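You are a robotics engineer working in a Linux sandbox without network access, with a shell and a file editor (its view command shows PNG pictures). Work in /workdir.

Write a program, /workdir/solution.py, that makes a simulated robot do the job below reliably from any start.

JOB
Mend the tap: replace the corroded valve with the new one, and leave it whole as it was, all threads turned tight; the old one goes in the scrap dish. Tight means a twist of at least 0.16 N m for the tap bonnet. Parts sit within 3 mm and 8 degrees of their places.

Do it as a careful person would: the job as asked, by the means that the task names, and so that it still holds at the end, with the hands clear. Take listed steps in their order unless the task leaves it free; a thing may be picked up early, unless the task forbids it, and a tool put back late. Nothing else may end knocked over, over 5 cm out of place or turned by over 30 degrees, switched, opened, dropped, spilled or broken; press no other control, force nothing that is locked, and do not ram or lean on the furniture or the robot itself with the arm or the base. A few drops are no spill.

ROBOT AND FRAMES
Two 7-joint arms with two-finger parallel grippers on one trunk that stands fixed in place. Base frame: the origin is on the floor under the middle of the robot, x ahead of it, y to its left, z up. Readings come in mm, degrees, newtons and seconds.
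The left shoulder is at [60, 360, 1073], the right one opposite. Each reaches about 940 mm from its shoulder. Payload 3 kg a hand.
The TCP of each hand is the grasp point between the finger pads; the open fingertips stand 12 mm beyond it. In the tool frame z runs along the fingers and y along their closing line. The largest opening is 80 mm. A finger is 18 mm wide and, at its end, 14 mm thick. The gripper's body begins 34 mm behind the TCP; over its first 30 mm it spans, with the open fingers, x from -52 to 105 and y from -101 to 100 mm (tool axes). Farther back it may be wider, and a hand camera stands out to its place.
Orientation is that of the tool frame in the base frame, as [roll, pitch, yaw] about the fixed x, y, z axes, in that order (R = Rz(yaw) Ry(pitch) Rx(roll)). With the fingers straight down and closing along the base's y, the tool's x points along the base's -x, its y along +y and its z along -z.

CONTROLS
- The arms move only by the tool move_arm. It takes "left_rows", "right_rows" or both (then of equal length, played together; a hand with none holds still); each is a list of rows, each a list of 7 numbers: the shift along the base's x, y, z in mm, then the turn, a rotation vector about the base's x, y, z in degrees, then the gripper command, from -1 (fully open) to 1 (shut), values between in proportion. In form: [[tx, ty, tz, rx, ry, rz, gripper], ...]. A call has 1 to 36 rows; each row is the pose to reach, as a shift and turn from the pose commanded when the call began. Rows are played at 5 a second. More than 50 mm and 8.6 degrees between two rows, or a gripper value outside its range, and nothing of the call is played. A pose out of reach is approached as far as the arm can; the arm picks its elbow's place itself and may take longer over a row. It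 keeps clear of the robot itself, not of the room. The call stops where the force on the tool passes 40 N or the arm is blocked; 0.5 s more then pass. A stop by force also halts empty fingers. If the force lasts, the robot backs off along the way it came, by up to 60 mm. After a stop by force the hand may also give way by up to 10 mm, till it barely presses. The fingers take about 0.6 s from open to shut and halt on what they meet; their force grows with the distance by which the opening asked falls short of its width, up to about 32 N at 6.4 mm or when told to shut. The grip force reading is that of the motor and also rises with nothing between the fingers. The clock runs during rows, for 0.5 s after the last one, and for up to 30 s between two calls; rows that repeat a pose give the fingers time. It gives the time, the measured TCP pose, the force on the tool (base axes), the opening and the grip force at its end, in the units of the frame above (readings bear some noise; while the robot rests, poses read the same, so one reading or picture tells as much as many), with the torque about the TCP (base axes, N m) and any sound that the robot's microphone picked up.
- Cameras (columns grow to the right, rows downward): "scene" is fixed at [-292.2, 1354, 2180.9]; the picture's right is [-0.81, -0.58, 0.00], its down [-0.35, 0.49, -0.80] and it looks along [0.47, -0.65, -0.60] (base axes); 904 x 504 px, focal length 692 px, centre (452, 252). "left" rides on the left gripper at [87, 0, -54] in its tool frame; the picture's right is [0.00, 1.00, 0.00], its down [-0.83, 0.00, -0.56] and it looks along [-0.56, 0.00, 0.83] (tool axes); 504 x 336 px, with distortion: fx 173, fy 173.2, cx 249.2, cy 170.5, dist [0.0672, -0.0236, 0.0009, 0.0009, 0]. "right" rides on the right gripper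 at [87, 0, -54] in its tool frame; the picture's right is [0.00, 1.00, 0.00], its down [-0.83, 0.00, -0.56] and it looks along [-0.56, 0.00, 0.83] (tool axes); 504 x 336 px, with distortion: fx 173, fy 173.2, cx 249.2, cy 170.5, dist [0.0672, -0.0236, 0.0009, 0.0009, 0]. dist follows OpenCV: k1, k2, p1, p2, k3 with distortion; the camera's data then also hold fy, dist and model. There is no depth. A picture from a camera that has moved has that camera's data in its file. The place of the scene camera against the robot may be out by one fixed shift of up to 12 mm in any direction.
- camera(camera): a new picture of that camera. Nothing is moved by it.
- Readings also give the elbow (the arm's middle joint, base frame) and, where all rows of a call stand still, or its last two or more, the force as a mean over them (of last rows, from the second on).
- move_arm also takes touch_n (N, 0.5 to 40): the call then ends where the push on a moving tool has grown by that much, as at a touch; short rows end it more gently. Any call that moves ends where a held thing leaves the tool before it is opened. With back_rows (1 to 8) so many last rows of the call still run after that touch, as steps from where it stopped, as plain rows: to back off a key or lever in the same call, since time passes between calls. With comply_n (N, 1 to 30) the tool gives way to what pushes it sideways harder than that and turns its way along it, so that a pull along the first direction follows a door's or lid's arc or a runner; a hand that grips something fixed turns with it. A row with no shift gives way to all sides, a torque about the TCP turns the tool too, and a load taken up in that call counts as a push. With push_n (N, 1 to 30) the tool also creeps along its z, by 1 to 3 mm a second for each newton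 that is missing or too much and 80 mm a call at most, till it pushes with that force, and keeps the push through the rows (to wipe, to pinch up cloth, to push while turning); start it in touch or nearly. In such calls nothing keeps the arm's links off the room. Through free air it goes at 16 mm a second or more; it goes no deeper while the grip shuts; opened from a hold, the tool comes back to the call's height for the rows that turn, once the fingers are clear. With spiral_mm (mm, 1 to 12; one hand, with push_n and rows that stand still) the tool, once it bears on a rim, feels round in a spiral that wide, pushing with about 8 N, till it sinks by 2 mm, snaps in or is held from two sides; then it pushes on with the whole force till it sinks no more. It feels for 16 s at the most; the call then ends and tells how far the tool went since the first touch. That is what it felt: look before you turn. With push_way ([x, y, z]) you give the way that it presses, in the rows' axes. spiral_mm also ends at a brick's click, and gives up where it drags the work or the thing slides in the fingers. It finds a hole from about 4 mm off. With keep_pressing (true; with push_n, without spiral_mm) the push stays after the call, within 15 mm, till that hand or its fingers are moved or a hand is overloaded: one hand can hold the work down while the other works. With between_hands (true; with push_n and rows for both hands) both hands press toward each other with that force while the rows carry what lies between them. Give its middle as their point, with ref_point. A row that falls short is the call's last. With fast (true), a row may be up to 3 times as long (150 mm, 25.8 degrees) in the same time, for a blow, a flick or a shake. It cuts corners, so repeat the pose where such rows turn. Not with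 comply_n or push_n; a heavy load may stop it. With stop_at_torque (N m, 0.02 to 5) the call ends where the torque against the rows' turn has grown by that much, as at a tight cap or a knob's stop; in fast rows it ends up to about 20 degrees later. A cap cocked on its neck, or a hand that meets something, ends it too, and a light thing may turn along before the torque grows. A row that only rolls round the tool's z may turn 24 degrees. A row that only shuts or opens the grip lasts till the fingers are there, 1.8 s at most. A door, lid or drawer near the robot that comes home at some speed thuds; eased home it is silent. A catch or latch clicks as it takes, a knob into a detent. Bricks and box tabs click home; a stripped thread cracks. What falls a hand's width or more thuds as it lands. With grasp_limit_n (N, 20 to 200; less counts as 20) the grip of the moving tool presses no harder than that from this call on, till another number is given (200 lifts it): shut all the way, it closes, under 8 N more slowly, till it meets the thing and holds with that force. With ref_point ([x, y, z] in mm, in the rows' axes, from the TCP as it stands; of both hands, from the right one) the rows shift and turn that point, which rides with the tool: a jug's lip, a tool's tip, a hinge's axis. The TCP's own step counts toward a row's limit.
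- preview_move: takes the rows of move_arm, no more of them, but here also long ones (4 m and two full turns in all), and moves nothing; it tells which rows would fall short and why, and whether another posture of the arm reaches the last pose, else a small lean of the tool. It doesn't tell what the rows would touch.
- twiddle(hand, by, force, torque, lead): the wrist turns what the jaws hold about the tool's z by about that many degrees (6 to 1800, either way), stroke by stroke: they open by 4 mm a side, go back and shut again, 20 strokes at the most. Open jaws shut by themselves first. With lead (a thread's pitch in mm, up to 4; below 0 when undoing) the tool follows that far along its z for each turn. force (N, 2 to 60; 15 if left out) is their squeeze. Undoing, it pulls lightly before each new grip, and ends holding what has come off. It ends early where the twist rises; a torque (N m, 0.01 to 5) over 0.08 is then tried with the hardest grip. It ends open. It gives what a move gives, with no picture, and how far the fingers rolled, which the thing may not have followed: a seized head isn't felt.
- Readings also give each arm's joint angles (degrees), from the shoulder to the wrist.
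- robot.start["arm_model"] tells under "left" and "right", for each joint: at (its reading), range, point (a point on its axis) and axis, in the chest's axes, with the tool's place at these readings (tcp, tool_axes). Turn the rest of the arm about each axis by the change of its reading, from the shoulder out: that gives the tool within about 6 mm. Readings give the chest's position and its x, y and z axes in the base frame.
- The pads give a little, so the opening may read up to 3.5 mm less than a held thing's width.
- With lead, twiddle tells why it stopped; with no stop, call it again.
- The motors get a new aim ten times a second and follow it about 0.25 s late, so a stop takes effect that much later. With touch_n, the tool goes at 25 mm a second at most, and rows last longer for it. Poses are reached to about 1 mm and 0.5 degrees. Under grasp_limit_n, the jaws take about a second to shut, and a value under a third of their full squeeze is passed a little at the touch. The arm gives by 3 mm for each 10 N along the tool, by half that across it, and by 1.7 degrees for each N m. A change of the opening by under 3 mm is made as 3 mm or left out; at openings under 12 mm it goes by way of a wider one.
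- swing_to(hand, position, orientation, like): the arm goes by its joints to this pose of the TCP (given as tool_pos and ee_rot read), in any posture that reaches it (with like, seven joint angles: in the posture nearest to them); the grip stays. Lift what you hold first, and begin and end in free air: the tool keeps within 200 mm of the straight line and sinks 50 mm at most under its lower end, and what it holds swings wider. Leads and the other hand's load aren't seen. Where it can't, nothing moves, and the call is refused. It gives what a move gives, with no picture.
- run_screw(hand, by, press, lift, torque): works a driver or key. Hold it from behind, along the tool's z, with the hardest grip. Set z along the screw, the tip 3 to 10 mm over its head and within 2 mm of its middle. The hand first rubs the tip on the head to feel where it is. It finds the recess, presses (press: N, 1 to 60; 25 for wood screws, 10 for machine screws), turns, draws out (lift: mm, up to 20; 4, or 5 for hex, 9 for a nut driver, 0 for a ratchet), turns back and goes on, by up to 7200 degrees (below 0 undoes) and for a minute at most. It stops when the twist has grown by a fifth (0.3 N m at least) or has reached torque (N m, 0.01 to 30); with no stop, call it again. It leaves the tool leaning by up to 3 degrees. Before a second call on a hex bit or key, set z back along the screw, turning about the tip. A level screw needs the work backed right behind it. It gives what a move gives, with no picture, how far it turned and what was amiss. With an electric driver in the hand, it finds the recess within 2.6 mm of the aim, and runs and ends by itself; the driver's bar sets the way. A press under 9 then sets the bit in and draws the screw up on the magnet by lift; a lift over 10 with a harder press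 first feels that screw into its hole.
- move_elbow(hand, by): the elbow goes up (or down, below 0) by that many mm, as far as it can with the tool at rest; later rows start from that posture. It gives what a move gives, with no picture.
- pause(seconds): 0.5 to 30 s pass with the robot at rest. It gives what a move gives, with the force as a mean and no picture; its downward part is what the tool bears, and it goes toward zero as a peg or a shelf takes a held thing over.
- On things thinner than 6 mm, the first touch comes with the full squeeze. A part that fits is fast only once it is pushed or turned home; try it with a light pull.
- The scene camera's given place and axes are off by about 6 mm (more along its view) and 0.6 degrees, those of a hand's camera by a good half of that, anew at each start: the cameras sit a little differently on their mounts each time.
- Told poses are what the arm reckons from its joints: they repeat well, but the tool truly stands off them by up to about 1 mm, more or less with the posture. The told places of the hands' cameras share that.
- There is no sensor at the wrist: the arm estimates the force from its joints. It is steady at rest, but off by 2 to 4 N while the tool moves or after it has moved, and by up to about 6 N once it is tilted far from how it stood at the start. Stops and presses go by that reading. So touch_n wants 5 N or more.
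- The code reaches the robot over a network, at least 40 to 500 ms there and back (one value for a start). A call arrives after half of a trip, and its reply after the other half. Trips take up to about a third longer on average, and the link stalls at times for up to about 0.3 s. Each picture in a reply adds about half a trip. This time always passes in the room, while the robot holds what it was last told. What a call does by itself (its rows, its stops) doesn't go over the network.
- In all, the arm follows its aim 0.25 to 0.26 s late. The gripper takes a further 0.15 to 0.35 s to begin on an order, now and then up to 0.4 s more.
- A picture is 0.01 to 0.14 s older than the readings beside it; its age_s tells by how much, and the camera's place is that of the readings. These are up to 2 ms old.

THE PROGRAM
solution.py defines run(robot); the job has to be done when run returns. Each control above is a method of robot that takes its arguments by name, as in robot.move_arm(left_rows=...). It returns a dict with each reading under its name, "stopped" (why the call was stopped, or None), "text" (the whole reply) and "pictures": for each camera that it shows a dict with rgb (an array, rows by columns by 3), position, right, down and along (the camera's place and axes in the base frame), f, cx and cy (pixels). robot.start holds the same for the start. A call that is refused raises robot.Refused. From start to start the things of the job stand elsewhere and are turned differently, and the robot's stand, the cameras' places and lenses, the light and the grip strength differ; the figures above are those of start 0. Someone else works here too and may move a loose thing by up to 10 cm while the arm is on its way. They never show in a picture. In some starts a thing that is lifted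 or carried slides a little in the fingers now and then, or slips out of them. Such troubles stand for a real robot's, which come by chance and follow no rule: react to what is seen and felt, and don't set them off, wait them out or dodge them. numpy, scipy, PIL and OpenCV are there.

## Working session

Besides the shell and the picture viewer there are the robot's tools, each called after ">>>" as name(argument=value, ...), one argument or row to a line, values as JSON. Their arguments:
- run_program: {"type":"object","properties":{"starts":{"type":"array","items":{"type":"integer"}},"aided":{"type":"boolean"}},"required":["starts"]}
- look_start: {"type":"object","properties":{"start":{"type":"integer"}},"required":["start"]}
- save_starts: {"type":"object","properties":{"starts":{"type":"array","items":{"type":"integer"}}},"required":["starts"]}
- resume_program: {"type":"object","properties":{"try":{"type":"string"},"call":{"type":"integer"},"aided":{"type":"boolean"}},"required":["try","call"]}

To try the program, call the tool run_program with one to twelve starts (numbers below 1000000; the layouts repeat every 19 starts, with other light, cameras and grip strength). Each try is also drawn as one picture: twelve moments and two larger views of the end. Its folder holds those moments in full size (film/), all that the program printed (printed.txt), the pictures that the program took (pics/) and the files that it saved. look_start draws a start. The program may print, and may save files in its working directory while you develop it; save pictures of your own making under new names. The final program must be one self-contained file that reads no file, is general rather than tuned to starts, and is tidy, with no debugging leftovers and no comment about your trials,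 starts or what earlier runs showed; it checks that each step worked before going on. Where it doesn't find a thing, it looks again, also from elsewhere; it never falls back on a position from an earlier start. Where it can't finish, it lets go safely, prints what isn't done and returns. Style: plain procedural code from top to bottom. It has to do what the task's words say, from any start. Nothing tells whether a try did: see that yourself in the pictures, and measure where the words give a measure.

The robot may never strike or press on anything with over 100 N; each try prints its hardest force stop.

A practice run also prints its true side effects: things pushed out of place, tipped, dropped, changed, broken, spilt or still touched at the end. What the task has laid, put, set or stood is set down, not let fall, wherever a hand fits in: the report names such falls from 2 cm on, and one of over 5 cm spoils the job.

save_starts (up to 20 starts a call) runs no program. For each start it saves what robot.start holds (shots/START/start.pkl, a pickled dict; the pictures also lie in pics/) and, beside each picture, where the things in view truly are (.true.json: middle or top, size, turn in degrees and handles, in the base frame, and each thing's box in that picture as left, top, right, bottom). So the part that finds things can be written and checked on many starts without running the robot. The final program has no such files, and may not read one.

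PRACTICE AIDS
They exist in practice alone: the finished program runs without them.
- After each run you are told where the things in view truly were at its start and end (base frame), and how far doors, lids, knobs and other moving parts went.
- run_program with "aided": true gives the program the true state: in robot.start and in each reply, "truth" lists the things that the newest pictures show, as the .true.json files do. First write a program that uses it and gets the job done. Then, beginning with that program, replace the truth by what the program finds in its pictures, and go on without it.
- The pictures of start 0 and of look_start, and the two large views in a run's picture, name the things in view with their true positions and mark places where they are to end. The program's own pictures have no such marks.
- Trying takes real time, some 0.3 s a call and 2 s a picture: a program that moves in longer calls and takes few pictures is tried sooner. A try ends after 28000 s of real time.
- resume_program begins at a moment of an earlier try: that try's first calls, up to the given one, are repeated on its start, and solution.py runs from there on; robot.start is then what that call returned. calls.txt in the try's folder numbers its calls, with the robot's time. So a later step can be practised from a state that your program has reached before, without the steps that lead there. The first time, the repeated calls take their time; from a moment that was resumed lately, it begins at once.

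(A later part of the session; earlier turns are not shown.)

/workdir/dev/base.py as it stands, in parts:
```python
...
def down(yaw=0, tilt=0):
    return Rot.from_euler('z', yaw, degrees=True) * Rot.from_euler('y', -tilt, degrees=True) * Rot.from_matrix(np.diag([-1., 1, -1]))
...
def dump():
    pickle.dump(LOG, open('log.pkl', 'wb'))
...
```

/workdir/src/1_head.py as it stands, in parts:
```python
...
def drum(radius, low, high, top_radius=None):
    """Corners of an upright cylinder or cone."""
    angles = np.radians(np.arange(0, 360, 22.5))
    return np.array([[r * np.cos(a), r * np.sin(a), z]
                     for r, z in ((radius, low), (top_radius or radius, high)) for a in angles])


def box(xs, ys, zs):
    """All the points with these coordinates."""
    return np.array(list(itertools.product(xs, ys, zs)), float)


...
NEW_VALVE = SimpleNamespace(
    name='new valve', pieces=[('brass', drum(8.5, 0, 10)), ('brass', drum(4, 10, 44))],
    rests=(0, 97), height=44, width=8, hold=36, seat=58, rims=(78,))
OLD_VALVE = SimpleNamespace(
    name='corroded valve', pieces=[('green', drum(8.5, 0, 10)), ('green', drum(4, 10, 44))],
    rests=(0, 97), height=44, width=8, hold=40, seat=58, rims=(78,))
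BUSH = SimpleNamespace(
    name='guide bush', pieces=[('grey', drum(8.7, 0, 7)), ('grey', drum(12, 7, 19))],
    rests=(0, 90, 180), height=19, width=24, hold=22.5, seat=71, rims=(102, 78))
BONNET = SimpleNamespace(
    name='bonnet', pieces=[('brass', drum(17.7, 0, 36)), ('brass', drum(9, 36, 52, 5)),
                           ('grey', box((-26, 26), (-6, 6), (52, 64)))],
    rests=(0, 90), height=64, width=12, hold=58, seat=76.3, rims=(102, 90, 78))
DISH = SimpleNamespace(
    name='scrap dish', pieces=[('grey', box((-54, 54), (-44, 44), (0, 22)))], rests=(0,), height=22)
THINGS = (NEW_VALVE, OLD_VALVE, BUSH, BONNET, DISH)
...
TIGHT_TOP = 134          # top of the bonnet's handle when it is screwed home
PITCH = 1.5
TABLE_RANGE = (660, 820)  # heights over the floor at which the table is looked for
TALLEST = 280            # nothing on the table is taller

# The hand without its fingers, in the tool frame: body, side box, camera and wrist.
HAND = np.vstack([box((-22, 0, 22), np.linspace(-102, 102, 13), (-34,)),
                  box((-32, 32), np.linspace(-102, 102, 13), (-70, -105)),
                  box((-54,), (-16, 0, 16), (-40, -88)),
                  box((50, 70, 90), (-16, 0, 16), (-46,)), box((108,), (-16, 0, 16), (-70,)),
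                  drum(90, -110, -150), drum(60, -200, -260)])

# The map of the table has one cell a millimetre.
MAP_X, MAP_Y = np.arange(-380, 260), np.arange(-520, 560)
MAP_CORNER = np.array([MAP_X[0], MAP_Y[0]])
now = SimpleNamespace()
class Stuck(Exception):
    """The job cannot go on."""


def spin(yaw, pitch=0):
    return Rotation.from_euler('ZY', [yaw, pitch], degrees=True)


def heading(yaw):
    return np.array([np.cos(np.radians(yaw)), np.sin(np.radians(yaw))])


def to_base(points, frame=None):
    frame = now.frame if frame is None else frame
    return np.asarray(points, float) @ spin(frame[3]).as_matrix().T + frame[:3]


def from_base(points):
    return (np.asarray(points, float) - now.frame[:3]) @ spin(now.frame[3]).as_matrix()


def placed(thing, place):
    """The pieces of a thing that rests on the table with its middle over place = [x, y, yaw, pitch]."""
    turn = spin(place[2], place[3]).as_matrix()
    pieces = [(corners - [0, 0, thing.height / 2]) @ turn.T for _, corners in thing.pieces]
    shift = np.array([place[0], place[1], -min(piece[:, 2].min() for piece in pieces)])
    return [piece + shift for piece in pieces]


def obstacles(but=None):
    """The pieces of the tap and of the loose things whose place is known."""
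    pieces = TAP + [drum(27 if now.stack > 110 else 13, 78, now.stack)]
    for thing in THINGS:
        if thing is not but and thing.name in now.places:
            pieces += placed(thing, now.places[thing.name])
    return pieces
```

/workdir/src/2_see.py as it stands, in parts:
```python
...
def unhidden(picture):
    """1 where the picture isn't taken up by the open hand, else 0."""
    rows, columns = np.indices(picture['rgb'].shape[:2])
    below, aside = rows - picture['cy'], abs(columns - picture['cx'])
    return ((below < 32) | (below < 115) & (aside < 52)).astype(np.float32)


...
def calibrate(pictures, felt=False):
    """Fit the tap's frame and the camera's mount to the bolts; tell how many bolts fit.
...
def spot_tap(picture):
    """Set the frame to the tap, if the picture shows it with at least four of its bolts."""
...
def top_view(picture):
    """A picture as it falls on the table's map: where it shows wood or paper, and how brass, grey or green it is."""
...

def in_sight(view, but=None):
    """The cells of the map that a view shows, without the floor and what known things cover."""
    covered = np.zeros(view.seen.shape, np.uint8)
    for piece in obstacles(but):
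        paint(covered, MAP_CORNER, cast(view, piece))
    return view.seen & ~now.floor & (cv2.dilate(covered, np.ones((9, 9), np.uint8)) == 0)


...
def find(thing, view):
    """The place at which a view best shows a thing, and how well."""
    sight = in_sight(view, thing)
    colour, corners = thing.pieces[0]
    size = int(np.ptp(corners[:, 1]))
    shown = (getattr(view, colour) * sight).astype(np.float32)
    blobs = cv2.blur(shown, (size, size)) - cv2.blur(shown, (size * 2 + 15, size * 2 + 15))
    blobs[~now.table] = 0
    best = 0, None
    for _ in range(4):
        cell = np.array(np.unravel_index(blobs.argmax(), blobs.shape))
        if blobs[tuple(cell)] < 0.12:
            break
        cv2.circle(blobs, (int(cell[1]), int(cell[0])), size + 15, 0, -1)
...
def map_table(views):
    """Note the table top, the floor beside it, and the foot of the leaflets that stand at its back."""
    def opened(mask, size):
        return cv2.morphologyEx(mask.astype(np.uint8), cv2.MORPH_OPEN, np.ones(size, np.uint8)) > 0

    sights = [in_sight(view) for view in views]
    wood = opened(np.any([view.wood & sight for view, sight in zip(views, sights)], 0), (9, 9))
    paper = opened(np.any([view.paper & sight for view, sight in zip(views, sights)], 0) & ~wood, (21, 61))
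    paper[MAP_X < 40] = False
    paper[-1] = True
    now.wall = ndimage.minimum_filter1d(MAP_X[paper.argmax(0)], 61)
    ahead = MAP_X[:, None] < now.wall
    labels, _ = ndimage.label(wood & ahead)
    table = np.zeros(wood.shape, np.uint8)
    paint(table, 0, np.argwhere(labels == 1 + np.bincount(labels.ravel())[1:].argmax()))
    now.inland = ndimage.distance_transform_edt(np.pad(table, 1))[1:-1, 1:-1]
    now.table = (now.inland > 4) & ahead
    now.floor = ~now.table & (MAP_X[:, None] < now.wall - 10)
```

View /workdir/runs/016_start22/film.png

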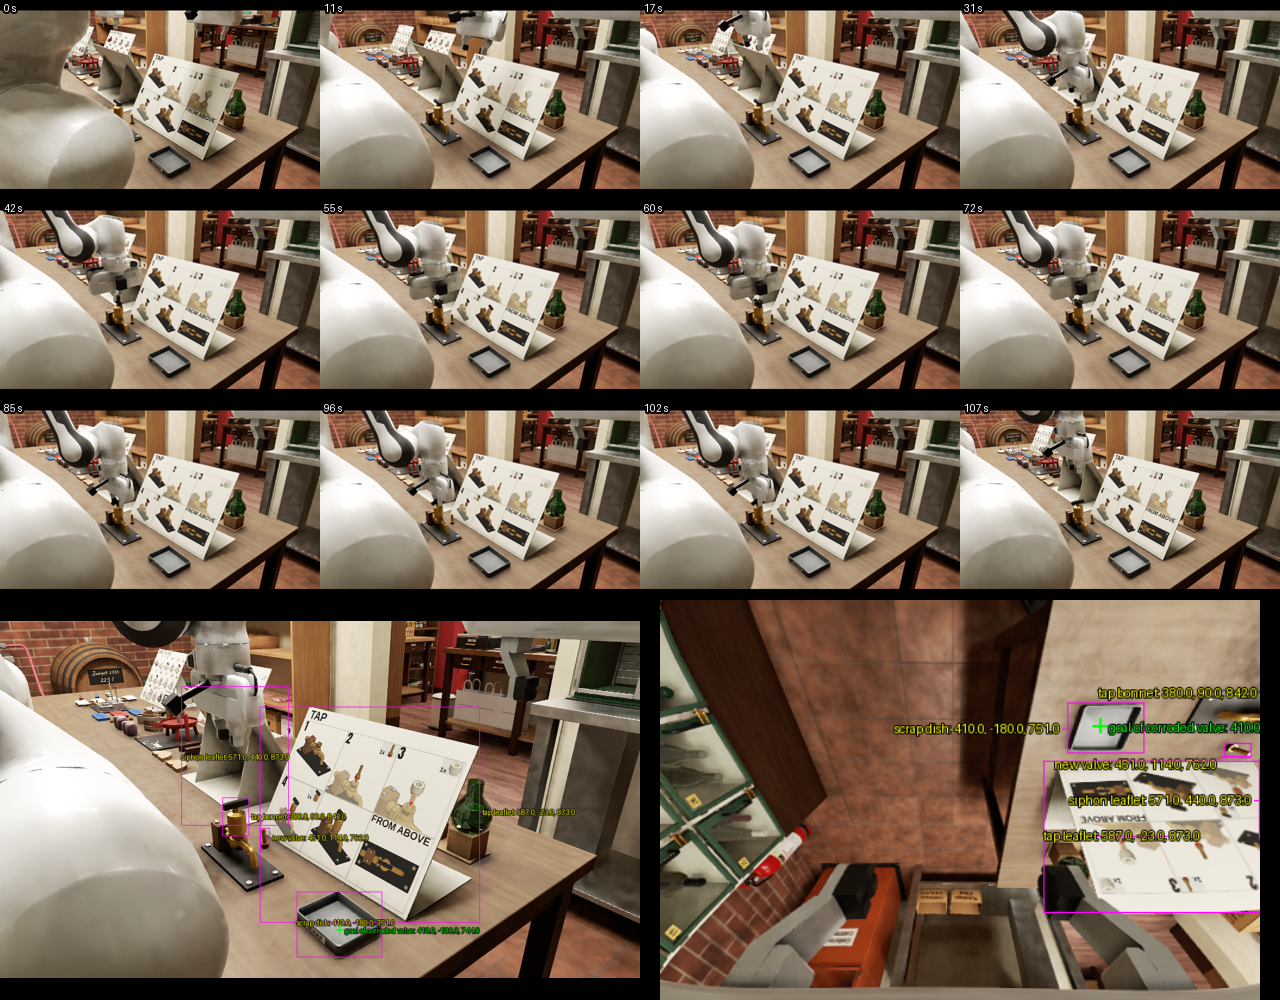

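```bash
cd /workdir && python - <<'EOF'
import re
h=open('src/1_head.py').read()
h=h.replace('''HAND = np.vstack([box((-22, 0, 22), np.linspace(-102, 102, 13), (-34,)),
                  box((-32, 32), np.linspace(-102, 102, 13), (-70, -105)),
                  box((-54,), (-16, 0, 16), (-40, -88)),
                  box((50, 70, 90), (-16, 0, 16), (-46,)), box((108,), (-16, 0, 16), (-70,)),
                  drum(90, -110, -150), drum(60, -200, -260)])
''','''HAND = np.vstack([box((-22, -7, 7, 22), np.linspace(-102, 102, 18), (-34,)),
                  box((-32, 32), np.linspace(-102, 102, 9), (-70, -105)),
                  box((-54, -38), (-16, 0, 16), (-40, -88)),
                  box((40, 56, 72, 90), (-16, 0, 16), (-46,)), box((108,), (-16, 0, 16), (-70,)),
                  drum(90, -110, -150), drum(60, -200, -260)])
SHOULDER = np.array([60, 360, 1073])
''')
h=h.replace('''TALLEST = 280            # nothing on the table is taller
''','''TALLEST = 280            # nothing on the table is taller
LEAFLET_SLOPE = 4        # the leaflets lean back: they rise this much for each mm
''')
h=h.replace('''    """The job cannot go on."""
''','''    """The job cannot go on."""


class Mishap(Stuck):
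    """A step went wrong in a way that another attempt may mend."""
''')
h=h.replace('''def obstacles(but=None):''','''def obstacles(but=()):''').replace("if thing is not but and thing.name in now.places:","if thing.name in now.places and not any(thing is other for other in but):")
open('src/1_head.py','w').write(h)
s=open('src/2_see.py').read()
s=s.replace('''    """1 where the picture isn't taken up by the open hand, else 0."""''','''    """1 where the picture isn't taken up by the hand, else 0."""''')
s=s.replace("(below < 115) & (aside < 52))","(below < 115) & (aside < 52) & picture.get('open', True))")
s=s.replace("def in_sight(view, but=None):","def in_sight(view, but=()):")
s=s.replace('''    sight = in_sight(view, thing)
    colour, corners = thing.pieces[0]
''','''    colour, corners = thing.pieces[0]
    sight = in_sight(view, [thing] if colour == 'grey' else [thing, DISH])
''')
s=s.replace("now.wall = ndimage.minimum_filter1d(MAP_X[paper.argmax(0)], 61)","now.wall = ndimage.grey_opening(ndimage.minimum_filter1d(MAP_X[paper.argmax(0)], 61), 201)")
open('src/2_see.py','w').write(s)
EOF
cat > src/3_move.py <<'EOF'


# ---------------------------------------------------------------- moving

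def pose_to_base(pose):
    return np.r_[to_base(pose[:3]), pose[3] + now.frame[3], pose[4]]


def pose_from_base(pose):
    return np.r_[from_base(pose[:3]), pose[3] - now.frame[3], pose[4]]


def attitude(pose):
    return spin(pose[3], 180 - pose[4])


def raised(pose, by):
    return np.add(pose, [0, 0, by, 0, 0])


def reading(name):
    return now.reply[f'{now.hand}_{name}']


def here():
    """The pose that the hand was last told to take."""
    return pose_from_base(now.aim)


def measured():
    """The pose that the hand reads."""
    _, y, z = Rotation.from_euler('xyz', reading('ee_rot'), degrees=True).as_matrix().T
    yaw = np.degrees(np.arctan2(-y[0], y[1]))
    tilt = np.degrees(np.arctan2(z[0] * y[1] - z[1] * y[0], -z[2]))
    return pose_from_base([*reading('tool_pos'), now.aim[3] + (yaw - now.aim[3] + 180) % 360 - 180, tilt])


def start_from_reading():
    now.aim = pose_to_base(measured())
    now.turn = Rotation.from_euler('xyz', reading('ee_rot'), degrees=True)


def rows_to(poses):
    rows = [[*pose[:3] - now.aim[:3], *(attitude(pose) * now.turn.inv()).as_rotvec(degrees=True), 1 - now.gap / 40]
            for pose in map(pose_to_base, poses)]
    return {now.hand + '_rows': np.array(rows).tolist()}


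def play(poses, **stops):
    """Run along a straight leg in one call; tell whether a touch or a twist ended it."""
    start, end = here(), poses[-1]
    now.reply = now.robot.move_arm(**rows_to(poses), **stops)
    stopped = now.reply['stopped']
    if stopped and (end != start).any():
        way = end - start
        end = start + way * np.clip((measured() - start) @ way / (way @ way), 0, 1)
    now.aim = pose_to_base(end)
    now.turn = attitude(now.aim)
    astray = np.linalg.norm((measured() - end)[:3]) > 8
    if astray:
        start_from_reading()
    if now.held and reading('finger_gap') < 3:
        name, now.held = now.held.name, None
        raise Mishap(f'the {name} slipped out of the fingers')
    if astray or stopped and not stops:
        raise Mishap(f'the hand did not get to its aim ({stopped or "out of reach"})')
    return bool(stopped)


def move(pose, step=30, turn=None, settle=0, **stops):
    """Go straight to a pose by so many mm and degrees a row; tell whether a touch or a twist ended it."""
    start, pose = here(), np.array(pose, float)
    way = pose - start
    roll = abs(way[[0, 1, 2, 4]]).max() < 0.01
    turn = turn or (19 if roll else 8)
    count = int(np.ceil(max(np.linalg.norm(way[:3]) / step, np.hypot(*way[3:]) / turn) - 0.001))
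    poses = [start + way * (k + 1) / count for k in range(count)] + [pose] * settle
    size = min(36, int(175 / turn)) if np.hypot(*way[3:]) > 175 else 36
    return any(play(poses[k:k + size], **stops) for k in range(0, len(poses), size))


def lower(height, step=2.5):
    """Go straight down to a height, feeling for a touch; tell whether there was one."""
    return move(raised(here(), height - here()[2]), step, touch_n=6)


def jaws(gap):
    """Ask for an opening, and tell the one that the jaws come to."""
    if gap != now.gap:
        now.gap, now.held = gap, None
        play([here()])
    return reading('finger_gap')


def hold(thing, points):
    """Note that the jaws hold a thing, whose corners are at these points."""
    now.held, now.load = thing, (points - here()[:3]) @ attitude(here()).as_matrix()


def picture():
    return dict(now.robot.camera(camera=now.hand)['pictures'][now.hand], open=now.gap == 80)


# ---------------------------------------------------------------- planning

def in_reach(poses):
    """For each pose, whether the left arm can take it, and rise from it."""
    fingers = Rotation.from_euler('ZY', np.c_[poses[:, 3], 180 - poses[:, 4]], degrees=True).as_matrix()[..., 2]
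    x, y, z = (to_base(poses[:, :3] - 207 * fingers) - SHOULDER).T
    twist = poses[:, 3] + now.frame[3] - np.degrees(np.arctan2(y, x))
    spans = np.hypot(np.hypot(x, y) - 88, [z, np.maximum(z, now.frame[2] + 400 - SHOULDER[2])])
    return (spans.min(0) > 265) & (spans.max(0) < 712) & (twist > -180) & (twist < 95)


def room(poses, gap, but=()):
    """For each pose, the distance between the hand with its load and the nearest thing."""
    fingers = box((-9, 9), (-gap / 2 - 14, -gap / 2, gap / 2, gap / 2 + 14), (12, -4, -20))
    turns = Rotation.from_euler('ZY', np.c_[poses[:, 3], 180 - poses[:, 4]], degrees=True).as_matrix()
    points = np.vstack([HAND, fingers] + ([now.load] if now.held else []))
    points = (points @ turns.transpose(0, 2, 1) + poses[:, None, :3]).astype(np.float32)
    x, y, z = np.moveaxis(points, -1, 0)
    distances = np.maximum(np.interp(y, MAP_Y, now.wall) + z / LEAFLET_SLOPE - x, z - TALLEST)
    distances[:, :len(HAND)] = np.minimum(distances, z)[:, :len(HAND)]
    for piece in obstacles(but):
        outside = np.maximum(piece.min(0) - points, points - piece.max(0)).max(-1)
        distances = np.minimum(distances, np.where(outside < 3, outside - 30, outside))
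    return distances.min(1)


def choose(plans, costs, gap, but=()):
    """Of plans, each a row of poses, the one in reach with the most room for its cost; and that room."""
    plans, costs = np.array(plans, float), np.array(costs, float)
    keep = in_reach(plans.reshape(-1, 5)).reshape(len(plans), -1).all(1)
    plans, costs = plans[keep], costs[keep]
    if len(plans):
        rooms = room(plans.reshape(-1, 5), gap, but).reshape(len(plans), -1).min(1)
        for k in np.argsort(costs - np.minimum(rooms, 15))[:15]:
            way = [*np.linspace(here(), raised(plans[k, 0], 60), 6)[1:], *plans[k]]
            if 'fall short' not in now.robot.preview_move(**rows_to(way))['text']:
                return plans[k], rooms[k]
    return None, -np.inf


def travel(pose):
    """Go to a pose: straight up, across as low as there is room for, and straight down."""
    way = np.linspace(here(), pose, 20)
    way[:, 2] = way[:, 2].max()
    while way[0, 2] < TALLEST + 80 and room(way, reading('finger_gap')).min() < 10:
        way[:, 2] += 10
    for corner in (way[0], way[-1], pose):
        move(corner, 25 if now.held else 40)


def free_spot(thing):
    """A spot on the table at which the hand has room to turn over a thing."""
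    spots = box(range(-220, 61, 20), range(-340, 341, 20))
    cells = tuple((spots - MAP_CORNER).astype(int).T)
    spots = spots[now.table[cells] & (now.inland[cells] > 45)]
    costs = np.linalg.norm(spots, axis=1) / 40 + np.maximum(80 - ndimage.map_coordinates(now.inland, (spots - MAP_CORNER).T, order=0), 0) / 10
    for name, place in now.places.items():
        if name != thing.name:
            costs += np.maximum(140 - np.linalg.norm(spots - place[:2], axis=1), 0) / 10
    plans = [[[*spot, thing.hold, yaw, 0] for yaw in (-90, -60, -30, 0)] for spot in spots]
    plan, spare = choose(plans, costs, 70, [thing])
    if spare < 0:
        raise Stuck(f'there is no free spot for the {thing.name}')
    return plan[0, :2]
EOF
cat > src/4_job.py <<'EOF'


# ---------------------------------------------------------------- finding

def notice(view):
    """Bring the places of the loose things up to date with a view; tell which things it shows."""
    shown = []
    for thing in now.loose:
        quality, place = find(thing, view)
        if quality > thing.likeness and quality > now.best.get(thing.name, 0):
            now.places[thing.name], now.best[thing.name] = place, quality
            shown.append(thing.name)
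    return shown


def look_over(xy, height, yaw):
    """Take a view of a spot from about this height and yaw."""
    options = box((0, 40, 80, 120), (0, 40, 80, 160), (0, -30, 30, -60, 60), (0, 20))
    plans = [[[*xy - back * heading(yaw + aside), height + up, yaw + aside, tilt]] for back, up, aside, tilt in options]
    plan, spare = choose(plans, abs(options) @ [0.04, 0.04, 0.05, 0.1], now.gap)
    if spare < 0:
        return None
    travel(plan[0])
    move(plan[0], settle=2)
    return top_view(picture())


def locate(thing):
    """Look at a thing where it should be, or else search the table, until two looks agree."""
    if not now.held:
        jaws(80)
    lookouts = iter(LOOKOUTS)
    for attempt in range(24):
        guess = now.places.pop(thing.name, None)
        if guess is None:
            lookout = next(lookouts, None)
            if lookout is None:
                break
            view = look_over(np.array(lookout[:2]), 190, lookout[2])
        else:
            view = look_over(guess[:2], 150 if thing is DISH else thing.height + 80, (0, -30, 30, -60)[attempt % 4])
        if view is None:
            continue
        quality, place = find(thing, view)
        if quality > thing.likeness:
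            now.places[thing.name] = place
            if guess is not None and np.linalg.norm(place[:2] - guess[:2]) < 8 and place[3] == guess[3]:
                return place
    raise Stuck(f'the {thing.name} is not to be found')


def feel_top(expected, gap=0):
    """The height at which the fingertips meet what is on the tap, or None if it is much lower."""
    travel([0, 0, max(expected, now.stack) + 26, 0, 0])
    jaws(gap)
    touched = lower(expected + 6, 2)
    top = measured()[2] - 12
    move(raised(here(), 8))
    return top if touched else None


def find_tap():
    """Set the frame to the tap: by pictures first, then by a touch on its handle."""
    first = now.robot.start['pictures']['left']
    move(raised(here(), max(1080 - here()[2], 0)), 40)
    for x, y in ((650, 120), (430, 100), (450, 330), (650, 330), (500, -100), (None, None)):
        if spot_tap(first):
            break
        if x is None:
            raise Stuck('the tap is not to be found')
        move([x, y, 1080, 0, -20], 40, settle=2)
        first = picture()
    pictures = []
    for pose in ([-60, 0, 340, 0, -20], [0, 0, 240, 0, 0], [0, 0, 170, 45, 0], [0, 0, 170, 0, 0], [0, 0, 170, -90, 0]):
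        move(pose, 40, settle=3)
        pictures.append(picture())
        count = calibrate(pictures)
    if count < 10:
        raise Stuck('the tap is not seen well enough')
    move([0, 0, 170, -90, 0])
    jaws(0)
    move([0, 0, TIGHT_TOP + 22, -90, 0])
    if not lower(TIGHT_TOP, 2):
        raise Stuck('the handle is not felt where it is seen')
    now.frame[2] += measured()[2] - 12 - TIGHT_TOP
    move(raised(here(), 15))
    calibrate(pictures, felt=True)
    return pictures


def survey():
    """Find the tap, the table round it, the dish and the new valve."""
    views = [top_view(taken) for taken in find_tap()]
    map_table(views)
    for thing in (DISH, NEW_VALVE):
        quality, place = max((find(thing, view) for view in views), key=lambda fit: fit[0])
        if quality > thing.likeness:
            now.places[thing.name] = place
        else:
            locate(thing)


# ---------------------------------------------------------------- handling

def grip(thing, pose, opening, width=None):
    """Come down round a thing and shut the jaws on it."""
    if np.linalg.norm((here() - pose)[:3]) > 3:
        travel(raised(pose, 30))
        jaws(opening)
        if lower(pose[2], 4):
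            raise Mishap(f'the fingers met something on the way to the {thing.name}')
    jaws(opening)
    move(pose, settle=2)
    if abs(jaws(0) - (width or thing.width) + 0.5) > 2.5:
        raise Mishap(f'the jaws did not close on the {thing.name}')


def centre(thing, first, last):
    """Grip a thing from two sides in turn, which brings it onto the hand's axis."""
    if thing is BONNET:
        grip(thing, first, 70, 52)
        grip(thing, last, 70)
    else:
        grip(thing, first, thing.width + 26)
        grip(thing, last, thing.width + 26)


def let_go(thing):
    jaws(min(reading('finger_gap') + 24, 80))
    move(raised(here(), 30))


def set_down(thing, pose):
    """Carry what is held to a pose, lower it until it stands, and let go."""
    travel(raised(pose, 20))
    if not lower(pose[2] - 6):
        raise Mishap(f'the {thing.name} did not meet the table')
    let_go(thing)


def put_aside(thing, spot, yaw):
    set_down(thing, [*spot, here()[2] - (now.load @ attitude(here()).as_matrix().T + here()[:3])[:, 2].min(), yaw, here()[4]])
    now.places[thing.name] = np.array([*spot, yaw, 0])


def take_from_tap(thing, pose, foot):
    grip(thing, pose, thing.width + 20)
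    hold(thing, np.vstack(placed(thing, [0, 0, pose[3], 0])) + [0, 0, foot])


def pick_up(thing, place, tilts):
    """Take hold of a thing wherever there is most room for the hand."""
    if place[3]:
        raise Stuck(f'the {thing.name} has fallen over')
    yaws = place[2] + np.arange(-540, 360, 180) if thing is BONNET else np.arange(-210, 91, 15)
    options = box((0, 4), yaws, tilts)
    plans = [[[*place[:2], thing.hold + up, yaw, tilt]] for up, yaw, tilt in options]
    plan, spare = choose(plans, abs(options - [0, -20, tilts[0]]) @ [0.5, 0.02, 0.1], thing.width + 20, [thing])
    if spare < -25:
        raise Stuck(f'the hand cannot get at the {thing.name}')
    grip(thing, plan[0], thing.width + 20)
    hold(thing, np.vstack(placed(thing, now.places.pop(thing.name))))


def fetch(thing):
    """Take a part off the table, upright and on the hand's axis."""
    for _ in range(4):
        place = locate(thing)
        lasts = place[2] + np.arange(-540, 360, 180) if thing is BONNET else np.arange(-180, 91, 15)
        options = box(lasts, (-90, 90))
        plans = [[[*place[:2], thing.hold, yaw, 0] for yaw in np.linspace(last + by, last, 7)] for last, by in options]
        costs = abs(options[:, 0] - thing.yaw) / 30 + abs(options.sum(1) + 45) / 90
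        plan, spare = choose(plans, costs, 70 if thing is BONNET else thing.width + 26, [thing])
        if spare > 5 and not place[3]:
            centre(thing, plan[0], plan[-1])
            return hold(thing, np.vstack(placed(thing, now.places.pop(thing.name))))
        spot = free_spot(thing)
        pick_up(thing, place, (0, 10, -10, 20, -20, 30, -30))
        put_aside(thing, spot, thing.yaw)
    raise Stuck(f'the {thing.name} cannot be taken straight')


def put_in(thing):
    """Lower the held part into the tap, feeling round where it catches; tell whether it went in."""
    travel([0, 0, thing.rims[0] + thing.hold + 14, thing.yaw, 0])
    offsets = [np.zeros(2)] + [1.2 * heading(thing.yaw + way) for way in (0, 180, 60, 240, 120, 300)]
    for offset in offsets:
        move([*offset, *here()[2:]], settle=3)
        lower(thing.seat + thing.hold - 4, 2)
        if measured()[2] - thing.hold < thing.seat + 10:
            return True
        move(raised(here(), 4))
    return False


def fit(thing):
    """Put a part from the table into the tap, and check how high it stands."""
    fetch(thing)
    if not put_in(thing):
        put_aside(thing, free_spot(thing), thing.yaw)
        raise Mishap(f'the {thing.name} did not go in')
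    let_go(thing)
    now.stack = max(102, thing.seat + thing.height)
    seated = [0, 0, thing.seat + thing.hold + 2, thing.yaw, 0]
    for _ in range(3):
        top = feel_top(thing.seat + thing.height, 14 * (thing is BUSH))
        if top is None:
            raise Mishap(f'the {thing.name} is not on the tap')
        if top < thing.seat + thing.height + 1.2:
            return
        centre(thing, np.add(seated, [0, 0, 0, -90 - 2 * thing.yaw, 0]), seated)
        let_go(thing)
    raise Stuck(f'the {thing.name} does not go down to its seat')


# ---------------------------------------------------------------- the job

def unscrew_bonnet():
    """Turn the bonnet until it lifts off, and stand it on the table."""
    spot = free_spot(BONNET)
    height = TIGHT_TOP - BONNET.height + BONNET.hold
    grip(BONNET, [0, 0, height, -90, 0], 40)

    # The jaws draw the hand onto the middle of the handle, which tells where the tap's axis is.
    x = measured()[0]
    move([0, 0, height, 0, 0], settle=3)
    now.frame[:3] = to_base([x, measured()[1], 0])
    move([0, 0, height, 45, 0])
    height += PITCH * 135 / 360
    for _ in range(14):
        grip(BONNET, [0, 0, height, -135, 0], 68)
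        move([0, 0, height, 45, 0])
        height = min(height + PITCH / 2, BONNET.seat + BONNET.hold)
        before = measured()[2]
        move(raised(here(), 5), settle=1)
        if measured()[2] > before + 3.5:
            break
        move([0, 0, height, 45, 0])
    else:
        raise Stuck('the bonnet does not come off')
    hold(BONNET, np.vstack(placed(BONNET, [0, 0, 45, 0])) + [0, 0, here()[2] - BONNET.hold])
    now.stack = 102
    put_aside(BONNET, spot, BONNET.yaw)


def take_out_bush():
    spot = free_spot(BUSH)
    take_from_tap(BUSH, [0, 0, BUSH.seat + BUSH.hold, 0, 0], BUSH.seat)
    put_aside(BUSH, spot, 0)


def pose_in_dish(place, tilts):
    """The best pose at which to stand the old valve in the dish."""
    options = box((0, -22, 22), (0, -14, 14), range(-90, 31, 15), tilts)
    plans = [[[*place[:2] + spin(place[2]).apply([x, y, 0])[:2], OLD_VALVE.hold + 4, yaw, tilt]] for x, y, yaw, tilt in options]
    plan, spare = choose(plans, abs(options - [0, 0, -20, tilts[0]]) @ [0.1, 0.15, 0.02, 0.2], 32, [DISH, OLD_VALVE])
    if spare < -25:
        raise Stuck('the scrap dish is out of reach')
    return plan[0]


def scrap_old_valve():
    tilt = pose_in_dish(now.places[DISH.name], (20, 30, 10, 0))[4]
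    yaws = (0, -30, 30, -60, 60)
    plan, _ = choose([[[0, 0, OLD_VALVE.seat + OLD_VALVE.hold, yaw, tilt]] for yaw in yaws], np.abs(yaws) / 10, 60)
    take_from_tap(OLD_VALVE, plan[0], OLD_VALVE.seat)
    now.stack = 78
    pose = pose_in_dish(locate(DISH), (tilt,))
    set_down(OLD_VALVE, pose)
    now.places[OLD_VALVE.name] = np.array([*pose[:2], 0, 0])
    place, dish = locate(OLD_VALVE), now.places[DISH.name]
    if (abs(spin(-dish[2]).apply([*place[:2] - dish[:2], 0])[:2]) > [48, 38]).any():
        raise Stuck('the corroded valve is not in the dish')


def screw_down_bonnet():
    """Turn the bonnet until it is tight, and check that it is down."""
    start, turned = BONNET.yaw, 0
    full = (BONNET.seat + BONNET.height - TIGHT_TOP) / PITCH * 360
    for _ in range(14):
        height = BONNET.seat + BONNET.hold - PITCH * min(turned, full) / 360 - 0.5
        grip(BONNET, [0, 0, height, start, 0], 68)
        brisk = np.clip(1440 - 50 - turned, 0, start + 135)
        if (move([0, 0, height, start - brisk, 0], stop_at_torque=0.45)
                or move([0, 0, height, -135, 0], turn=2.5, stop_at_torque=0.45)):
            break
        start, turned = 45, turned + start + 135
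    else:
        raise Stuck('the bonnet does not come tight')
    twist = abs(reading('torque')[2])
    let_go(BONNET)
    now.stack = TIGHT_TOP
    top = feel_top(TIGHT_TOP)
    if top is None or abs(top - TIGHT_TOP) > 1.5:
        raise Stuck('the bonnet is tight but not down')


def attempt(step, *arguments):
    for tries_left in range(4, -1, -1):
        try:
            return step(*arguments)
        except Mishap as mishap:
            if not tries_left or now.held:
                raise
            print(f'Trying again: {mishap}.')
            jaws(min(reading('finger_gap') + 24, 80))
            move(raised(here(), 40))


def use_hand(hand):
    now.hand, now.gap, now.aim = hand, 80, np.zeros(5)
    start_from_reading()


def run(robot):
    now.robot, now.reply, now.held = robot, robot.start, None
    now.frame, now.mount, now.stack, now.places = np.zeros(4), np.zeros(6), TIGHT_TOP, {}
    now.wood = now.neutral = None
    now.floor = np.zeros((len(MAP_X), len(MAP_Y)), bool)
    steps = [('find the tap, the new valve and the dish', survey), ('unscrew the bonnet', unscrew_bonnet),
             ('take out the guide bush', take_out_bush), ('put the corroded valve in the dish', scrap_old_valve),
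             ('put in the new valve', lambda: attempt(fit, NEW_VALVE)), ('put back the guide bush', lambda: attempt(fit, BUSH)),
             ('put on the bonnet', lambda: attempt(fit, BONNET)), ('screw the bonnet tight', screw_down_bonnet)]
    try:
        use_hand('right')
        move(raised(here(), max(1100 - here()[2], 0)), 40)
        move([380, -480, 1150, 0, 0], 40)
        use_hand('left')
        while steps:
            steps[0][1]()
            steps.pop(0)
        print('The tap is mended.')
    except (Stuck, robot.Refused) as trouble:
        print(f'Stopped: {trouble}. Not done: {"; ".join(name for name, _ in steps)}.')
    jaws(80)
    move(raised(here(), 100))
EOF
python - <<'EOF'
h=open('/workdir/src/1_head.py').read()
h=h.replace("rests=(0, 97), height=44, width=8, hold=36, seat=58, rims=(78,))","rests=(0, 97), likeness=0.5, height=44, width=8, hold=36, yaw=0, seat=58, rims=(78,))")
h=h.replace("rests=(0, 97), height=44, width=8, hold=40, seat=58, rims=(78,))","rests=(0, 97), likeness=0.4, height=44, width=8, hold=40, yaw=0, seat=58, rims=(78,))")
h=h.replace("rests=(0, 90, 180), height=19, width=24, hold=22.5, seat=71","rests=(0,), likeness=0.5, height=19, width=24, hold=22.5, yaw=0, seat=71")
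h=h.replace("rests=(0, 90), height=64, width=12, hold=58, seat=76.3","rests=(0, 90), likeness=0.5, height=64, width=12, hold=58, yaw=-90, seat=76.3")
h=h.replace("rests=(0,), height=22)","rests=(0,), likeness=0.8, height=22)")
h=h.replace("# The map of","# Spots and yaws from which the table is searched.\nLOOKOUTS = ((-100, -100, 0), (-100, 100, 0), (40, 0, -90), (40, -60, 45), (-60, -280, -20), (-60, 260, 0), (-180, 0, 0))\n\n# The map of")
open('/workdir/src/1_head.py','w').write(h)
EOF
cat > dev/tail.py <<'EOF'


# ================================================================ development only
import pickle as _pickle, traceback as _tb, time as _time
_LOG, _TRACE, _DEPTH = [], [], [0]
def _s(v):
    if isinstance(v, SimpleNamespace): return getattr(v, 'name', 'view')
    if isinstance(v, (float, np.floating)): return '%.2f' % v
    if isinstance(v, np.ndarray): return '[' + ' '.join('%.1f' % x for x in v.ravel()[:10]) + ']' if v.size <= 40 else 'arr'
    if isinstance(v, (list, tuple)): return '(' + ' '.join(map(_s, v)) + ')' if len(v) < 8 else 'list%d' % len(v)
    if isinstance(v, dict): return 'dict'
    return getattr(v, '__name__', str(v))
def _t(text): _TRACE.append('%6.1f %s%s' % (now.reply['time'] if hasattr(now, 'reply') else 0, ' ' * _DEPTH[0], text))
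def _wrap(name):
    f = globals()[name]
    def g(*a, **k):
        quiet = name in _QUIET
        if not quiet: _t('> %s %s' % (name, ' '.join(map(_s, a))))
        _DEPTH[0] += 1
        t0 = _time.process_time()
        try:
            r = f(*a, **k)
        except Exception as e:
            _DEPTH[0] -= 1; _t('! %s %r' % (name, e)); raise
        _DEPTH[0] -= 1
        if quiet or r is not None: _t('< %s %s = %s (%.1fs)' % (name, ' '.join(map(_s, a)) if quiet else '', _s(r), _time.process_time() - t0))
        return r
    g.__name__ = name
    globals()[name] = g
_QUIET = ('find', 'choose', 'calibrate', 'spot_tap', 'free_spot')
for _n, _f in list(globals().items()):
    if callable(_f) and getattr(_f, '__code__', None) and not _n.startswith('_') and _n != 'run' and (_n in _QUIET or _f.__code__.co_firstlineno > free_spot.__code__.co_firstlineno > 100 and _f.__code__.co_filename == _s.__code__.co_filename):
        pass
_FIRST = free_spot.__code__.co_firstlineno
for _n, _f in list(globals().items()):
    if getattr(_f, '__code__', None) and not _n.startswith('_') and _n != 'run' and _f.__code__.co_filename == _s.__code__.co_filename and (_n in _QUIET or _f.__code__.co_firstlineno > _FIRST):
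        _wrap(_n)
class _Proxy:
    def __init__(self, robot):
        self._r, self.start, self.Refused, self._n = robot, robot.start, robot.Refused, 0
    def __getattr__(self, name):
        def call(**k):
            r = getattr(self._r, name)(**k)
            self._n += 1
            if name == 'camera':
                state = {a: (dict(b) if isinstance(b, dict) else np.copy(b) if isinstance(b, np.ndarray) else b) for a, b in vars(now).items() if a in ('frame', 'mount', 'wood', 'neutral', 'places', 'stack', 'gap')}
                _LOG.append(('cam', dict(r, pose=now.reply, state=state, call=self._n)))
                tr = ['%s %s y%d t%d' % (t['name'], _s(from_base(t['centre'])), t['yaw'] - now.frame[3], t['tilt']) for t in r.get('truth') or [] if t['name'] in ('new valve', 'corroded valve', 'guide bush', 'tap bonnet', 'scrap dish') and 'centre' in t]
                _t('#%d CAM%d %s' % (self._n, sum(t == 'cam' for t, _ in _LOG) - 1, '; '.join(tr)))
            elif name != 'preview_move':
                _LOG.append((name, r))
                old, now.reply = now.reply, r
                extra = [l for l in r['text'].split('\n') if l.strip() and not l.startswith(('left_', 'right_', 'chest', 'time', 'left joints', 'right joints'))]
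                rows = k.get(now.hand + '_rows')
                m = measured()
                err = _s(np.array(reading('tool_pos')) - now.aim[:3] - rows[-1][:3]) if rows and not r['stopped'] else ''
                _t('#%d %s e%s g%.1f F%s T%.2f %s %s' % (self._n, _s(m), err, reading('finger_gap'), _s(np.array(reading('wrist_force'))), reading('torque')[2], (r['stopped'] or '')[:60], ' | '.join(extra)[:int(1e3)]))
            elif 'fall short' in r['text']:
                _t('#%d preview %s' % (self._n, r['text'][:150].replace('\n', ' ')))
            return r
        return call
_run = run
def run(robot):
    _LOG.append(('start', robot.start))
    try:
        _run(_Proxy(robot))
    except Exception:
        print(_tb.format_exc()[-900:])
    finally:
        _LOG.append(('maps', {a: getattr(now, a, None) for a in ('wall', 'table', 'floor', 'inland')}))
        _LOG[-1][1]['inland'] = None if _LOG[-1][1]['inland'] is None else _LOG[-1][1]['inland'].astype(np.float16)
        _pickle.dump(_LOG, open('log.pkl', 'wb'))
        open('trace.txt', 'w').write('\n'.join(_TRACE) + '\n')
EOF
python - <<'EOF'
t=open('/workdir/dev/tail.py').read()
a=t.index("for _n, _f in list(globals().items()):"); b=t.index("_FIRST =")
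open('/workdir/dev/tail.py','w').write(t[:a]+t[b:])
EOF
cat > build.sh <<'EOF'
#!/bin/sh
cd /workdir; cat src/[0-9]_*.py > solution.py
[ "$1" = dev ] && cat dev/tail.py >> solution.py
python -c "import solution" && wc -l solution.py
EOF
chmod +x build.sh; ./build.sh dev; df -h /workdir | tail -1
```

```text
966 solution.py
/dev/vda        252G  1.7G   80G   3% /
```

>>> run_program(
  starts=[0,3,4],
  aided=true,
)

```text
start 0: the program ran to its end; ended at 25 s after 17 calls; force stops 0; side effects: none; picture: runs/018_start0/film.png
truly, at the start (base frame, mm): new valve middle [651.0, 87.0, 762.0], turned -177.0 degrees; tap bonnet middle [730.0, 140.0, 842.0], turned -90.0 degrees; scrap top [684.0, -100.0, 744.0], turned -83.0 degrees; scrap dish middle [684.0, -100.0, 751.0], turned -83.0 degrees
truly, at the end (base frame, mm): new valve middle [651.0, 87.0, 762.0], turned -177.0 degrees; tap bonnet middle [730.0, 140.0, 842.0], turned -90.0 degrees; scrap top [684.0, -100.0, 744.0], turned -83.0 degrees; tap leaflet middle [872.0, 36.0, 873.0], turned -91.0 degrees; scrap dish middle [684.0, -100.0, 751.0], turned -83.0 degrees; square iron post middle [1120.0, 65.0, 813.0], turned 90.0 degrees; siphon leaflet middle [921.0, 490.0, 873.0], turned 90.0 degrees; siphon foot middle [1120.0, 240.0, 768.0], turned 90.0 degrees; ice tube middle [1120.0, -30.0, 786.0], turned -90.0 degrees
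Traceback (most recent call last):
  File "solution.py", line 959, in run
    _run(_Proxy(robot))
    ~~~~^^^^^^^^^^^^^^^
  File "solution.py", line 890, in run
    steps[0][1]()
    ~~~~~~~~~~~^^
  File "solution.py", line 918, in g
    r = f(*a, **k)
  File "solution.py", line 780, in unscrew_bonnet
    spot = free_spot(BONNET)
  File "solution.py", line 918, in g
    r = f(*a, **k)
  File "solution.py", line 549, in free_spot
    spots = box(range(-220, 61, 20), range(-340, 341, 20))
TypeError: box() missing 1 required positional argument: 'zs'

start 3: the program ran to its end; ended at 30 s after 22 calls; force stops 0; side effects: none; picture: runs/018_start3/film.png
truly, at the start (base frame, mm): new valve middle [451.0, 114.0, 762.0], turned 153.0 degrees; tap bonnet middle [380.0, 90.0, 842.0], turned -90.0 degrees; scrap top [410.0, -180.0, 744.0], turned -90.0 degrees; tap leaflet middle [587.0, -23.0, 873.0], turned -87.0 degrees; siphon leaflet middle [571.0, 440.0, 873.0], turned 90.0 degrees; siphon flask middle [770.0, -160.0, 823.0], turned -90.0 degrees; scrap dish middle [410.0, -180.0, 751.0], turned -90.0 degrees; parts holder middle [770.0, -78.0, 768.0], turned 90.0 degrees; siphon foot middle [770.0, 190.0, 768.0], turned 90.0 degrees; ring arm middle [760.0, 424.0, 746.0], turned 90.0 degrees
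truly, at the end (base frame, mm): new valve middle [451.0, 114.0, 762.0], turned 153.0 degrees; tap bonnet middle [380.0, 90.0, 842.0], turned -90.0 degrees; scrap top [410.0, -180.0, 744.0], turned -90.0 degrees; tap leaflet middle [587.0, -23.0, 873.0], turned -87.0 degrees; scrap dish middle [410.0, -180.0, 751.0], turned -90.0 degrees; siphon leaflet middle [571.0, 440.0, 873.0], turned 90.0 degrees
Traceback (most recent call last):
  File "solution.py", line 959, in run
    _run(_Proxy(robot))
    ~~~~^^^^^^^^^^^^^^^
  File "solution.py", line 890, in run
    steps[0][1]()
    ~~~~~~~~~~~^^
  File "solution.py", line 918, in g
    r = f(*a, **k)
  File "solution.py", line 780, in unscrew_bonnet
    spot = free_spot(BONNET)
  File "solution.py", line 918, in g
    r = f(*a, **k)
  File "solution.py", line 549, in free_spot
    spots = box(range(-220, 61, 20), range(-340, 341, 20))
TypeError: box() missing 1 required positional argument: 'zs'

start 4: the program ran to its end; ended at 25 s after 17 calls; force stops 0; side effects: none; picture: runs/018_start4/film.png
truly, at the start (base frame, mm): new valve middle [628.0, -58.0, 762.0], turned 116.0 degrees; tap bonnet middle [686.0, 78.0, 842.0], turned -135.0 degrees; scrap top [454.0, -57.0, 744.0], turned -4.0 degrees; tap leaflet middle [701.0, -180.0, 873.0], turned -137.0 degrees; siphon flask middle [785.0, -375.0, 823.0], turned -135.0 degrees; scrap dish middle [454.0, -57.0, 751.0], turned -4.0 degrees
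truly, at the end (base frame, mm): new valve middle [628.0, -58.0, 762.0], turned 116.0 degrees; tap bonnet middle [686.0, 78.0, 842.0], turned -135.0 degrees; scrap top [454.0, -57.0, 744.0], turned -4.0 degrees; tap leaflet middle [701.0, -180.0, 873.0], turned -137.0 degrees; scrap dish middle [454.0, -57.0, 751.0], turned -4.0 degrees; square iron post middle [909.0, -251.0, 813.0], turned 45.0 degrees; siphon leaflet middle [1069.0, 190.0, 873.0], turned 45.0 degrees; siphon foot middle [1032.0, -127.0, 768.0], turned 45.0 degrees; tube stopper middle [875.0, -285.0, 757.0], turned -135.0 degrees; ice tube middle [841.0, -318.0, 786.0], turned -135.0 degrees
Traceback (most recent call last):
  File "solution.py", line 959, in run
    _run(_Proxy(robot))
    ~~~~^^^^^^^^^^^^^^^
  File "solution.py", line 890, in run
    steps[0][1]()
    ~~~~~~~~~~~^^
  File "solution.py", line 918, in g
    r = f(*a, **k)
  File "solution.py", line 780, in unscrew_bonnet
    spot = free_spot(BONNET)
  File "solution.py", line 918, in g
    r = f(*a, **k)
  File "solution.py", line 549, in free_spot
    spots = box(range(-220, 61, 20), range(-340, 341, 20))
TypeError: box() missing 1 required positional argument: 'zs'
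```

```bash
cd /workdir && wc -l src/* && sed -i 's/spots = box(range(-220, 61, 20), range(-340, 341, 20))/spots = box(range(-220, 61, 20), range(-340, 341, 20), (0,))[:, :2]/' src/3_move.py && python - <<'EOF'
h=open('/workdir/src/1_head.py').read()
h=h.replace('''def box(xs, ys, zs):
    """All the points with these coordinates."""
    return np.array(list(itertools.product(xs, ys, zs)), float)''','''def box(*ranges):
    """All the points with these coordinates."""
    return np.array(list(itertools.product(*ranges)), float)''')
open('/workdir/src/1_head.py','w').write(h)
EOF
sed -i 's/spots = box(range(-220, 61, 20), range(-340, 341, 20), (0,))\[:, :2\]/spots = box(range(-220, 61, 20), range(-340, 341, 20))/' src/3_move.py; ./build.sh dev; cut -c1-220 runs/018_start3/trace.txt
```

```text
  119 src/1_head.py
  274 src/2_see.py
  167 src/3_move.py
  336 src/4_job.py
  896 total
966 solution.py
   0.0 > use_hand right
   0.8 #1 [556.4 -124.8 1099.5 0.0 0.1] e[-0.1 -0.4 -0.5] g80.0 F[1.3 -0.6 -0.4] T-0.01  
   4.3 #2 [380.6 -479.4 1149.8 0.0 0.0] e[0.6 0.6 -0.2] g80.0 F[0.4 1.2 -0.4] T-0.01  
   4.3 > use_hand left
   4.3 > survey 
   4.3  > find_tap 
   5.1   #3 [557.2 277.2 1080.2 0.0 0.0] e[-0.1 0.2 0.2] g80.0 F[-1.1 -0.2 -1.7] T-0.07  
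   5.1    < calibrate (dict) = 0 (0.0s)
   5.1    < calibrate (dict) = 0 (0.0s)
   5.1    < calibrate (dict) = 0 (0.0s)
   5.1    < calibrate (dict) = 0 (0.0s)
   5.1    < calibrate (dict) = 0 (0.0s)
   5.1    < calibrate (dict) = 0 (0.0s)
   5.1   < spot_tap dict = False (0.2s)
   7.3   #4 [650.3 120.0 1080.1 -0.2 -19.8] e[0.3 0.0 0.1] g80.0 F[-0.8 1.9 -1.1] T0.10  
   7.3   #5 CAM0 new valve [451.0 114.0 762.0] y153 t0; tap bonnet [380.0 90.0 842.0] y-90 t0
   7.3    < calibrate (dict) = 0 (0.0s)
   7.3    < calibrate (dict) = 0 (0.0s)
   7.3    < calibrate (dict) = 0 (0.0s)
   7.3    < calibrate (dict) = 0 (0.0s)
   7.3    < calibrate (dict) = 0 (0.0s)
   7.3    < calibrate (dict) = 0 (0.0s)
   7.3   < spot_tap dict = False (0.2s)
   9.8   #6 [430.2 100.1 1080.0 -0.2 -20.0] e[0.2 0.1 0.0] g80.0 F[0.3 0.5 -1.2] T-0.02  
   9.8   #7 CAM1 new valve [451.0 114.0 762.0] y153 t0; tap bonnet [380.0 90.0 842.0] y-90 t0; scrap dish [410.0 -180.0 751.0] y-90 t0
   9.8    < calibrate (dict) = 0 (0.0s)
   9.8    < calibrate (dict) = 6 (0.1s)
   9.8    < calibrate (dict) = 6 (0.1s)
   9.8    < calibrate (dict) = 0 (0.0s)
   9.8    < calibrate (dict) = 0 (0.0s)
   9.8    < calibrate (dict) = 0 (0.0s)
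   9.8   < spot_tap dict = True (0.3s)
  12.1   #8 [-59.7 0.5 339.9 0.2 -20.0] e[0.3 0.5 -0.1] g80.0 F[0.8 2.3 -0.9] T0.09  
  12.1   #9 CAM2 new valve [68.4 23.4 26.5] y153 t0; tap bonnet [-2.4 -1.0 106.5] y-89 t0; scrap dish [29.3 -270.8 15.5] y-89 t0
  12.1   < calibrate (dict) = 5 (0.1s)
  14.0   #10 [-0.0 -0.0 240.4 -0.1 -0.1] e[-0.0 -0.0 0.4] g80.0 F[-0.8 1.0 0.4] T0.08  
  14.0   #11 CAM3 new valve [67.8 24.2 25.9] y153 t0; tap bonnet [-3.0 -0.2 105.9] y-89 t0; scrap dish [28.5 -270.0 14.9] y-89 t0
  14.0   < calibrate (dict dict) = 10 (0.1s)
  16.7   #12 [-0.2 -0.2 169.7 44.9 -0.2] e[-0.2 -0.2 -0.3] g80.0 F[0.4 1.0 0.9] T0.15  
  16.7   #13 CAM4 new valve [66.8 22.7 22.9] y153 t0; tap bonnet [-4.2 -1.3 102.9] y-89 t0; scrap dish [26.0 -271.3 11.9] y-89 t0
  16.7   < calibrate (dict dict dict) = 15 (0.2s)
  19.4   #14 [0.0 0.2 169.9 0.0 -0.0] e[0.0 0.2 -0.1] g80.0 F[-1.0 1.3 0.5] T0.07  
  19.4   #15 CAM5 new valve [70.3 24.0 23.0] y153 t0; tap bonnet [-0.7 -0.1 103.0] y-89 t0; scrap dish [29.5 -270.1 12.0] y-89 t0
  19.4   < calibrate (dict dict dict dict) = 20 (0.3s)
  23.4   #16 [-0.0 0.2 169.9 -89.8 0.1] e[-0.0 0.2 -0.1] g80.0 F[-1.6 0.5 0.8] T0.08  
  23.4   #17 CAM6 new valve [70.1 23.9 23.0] y153 t0; tap bonnet [-0.8 -0.2 103.0] y-89 t0; scrap dish [29.5 -270.2 12.0] y-89 t0
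  23.4   < calibrate (dict dict dict dict dict) = 25 (0.4s)
  24.7   #18 [0.4 0.2 170.2 -89.8 0.1] e[0.4 0.2 0.2] g80.0 F[-0.7 -0.4 -0.2] T0.06  
  26.2   #19 [0.4 0.2 170.2 -89.8 0.1] e[0.4 0.2 0.2] g0.0 F[-0.7 -0.4 -0.2] T0.06  
  27.0   #20 [0.6 -0.1 156.6 -89.8 0.1] e[0.6 -0.1 0.6] g0.0 F[-1.0 1.2 1.9] T0.18  
  29.0   #21 [0.5 -0.1 146.3 -89.8 0.1] e g0.0 F[-0.7 0.5 0.8] T0.24 stopped in row 7 (left hand): the force on the tool changed  stopped in row 7 (left hand): the force on the tool changed by as much as was asked; the c
  29.8   #22 [0.3 0.3 161.0 -89.8 0.1] e[0.3 0.3 0.0] g0.0 F[-1.6 -0.4 -0.3] T0.16  
  29.8   < calibrate (dict dict dict dict dict) = 25 (0.3s)
  29.8  < find_tap  = (dict dict dict dict dict) (2.2s)
  29.8  < find scrap dish view = (0.85 [32.2 -272.3 89.5 0.0]) (0.1s)
  29.8  < find scrap dish view = (0.93 [32.0 -270.8 90.5 0.0]) (0.1s)
  29.8  < find scrap dish view = (0 None) (0.1s)
  29.8  < find scrap dish view = (0.91 [32.0 -274.2 91.0 0.0]) (0.2s)
  29.8  < find scrap dish view = (0.92 [30.8 -276.5 89.5 0.0]) (0.1s)
  29.8  < find new valve view = (0.33 [-201.1 113.4 268.5 97.0]) (0.0s)
  29.8  < find new valve view = (0.23 [-96.3 -1.5 0.0 0.0]) (0.0s)
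  29.8  < find new valve view = (0 None) (0.0s)
  29.8  < find new valve view = (0.17 [-84.1 21.9 0.0 0.0]) (0.0s)
  29.8  < find new valve view = (0.70 [70.4 24.1 0.0 0.0]) (0.1s)
  29.8 > unscrew_bonnet 
  29.8  ! free_spot TypeError("box() missing 1 required positional argument: 'zs'")
  29.8 ! unscrew_bonnet TypeError("box() missing 1 required positional argument: 'zs'")
```

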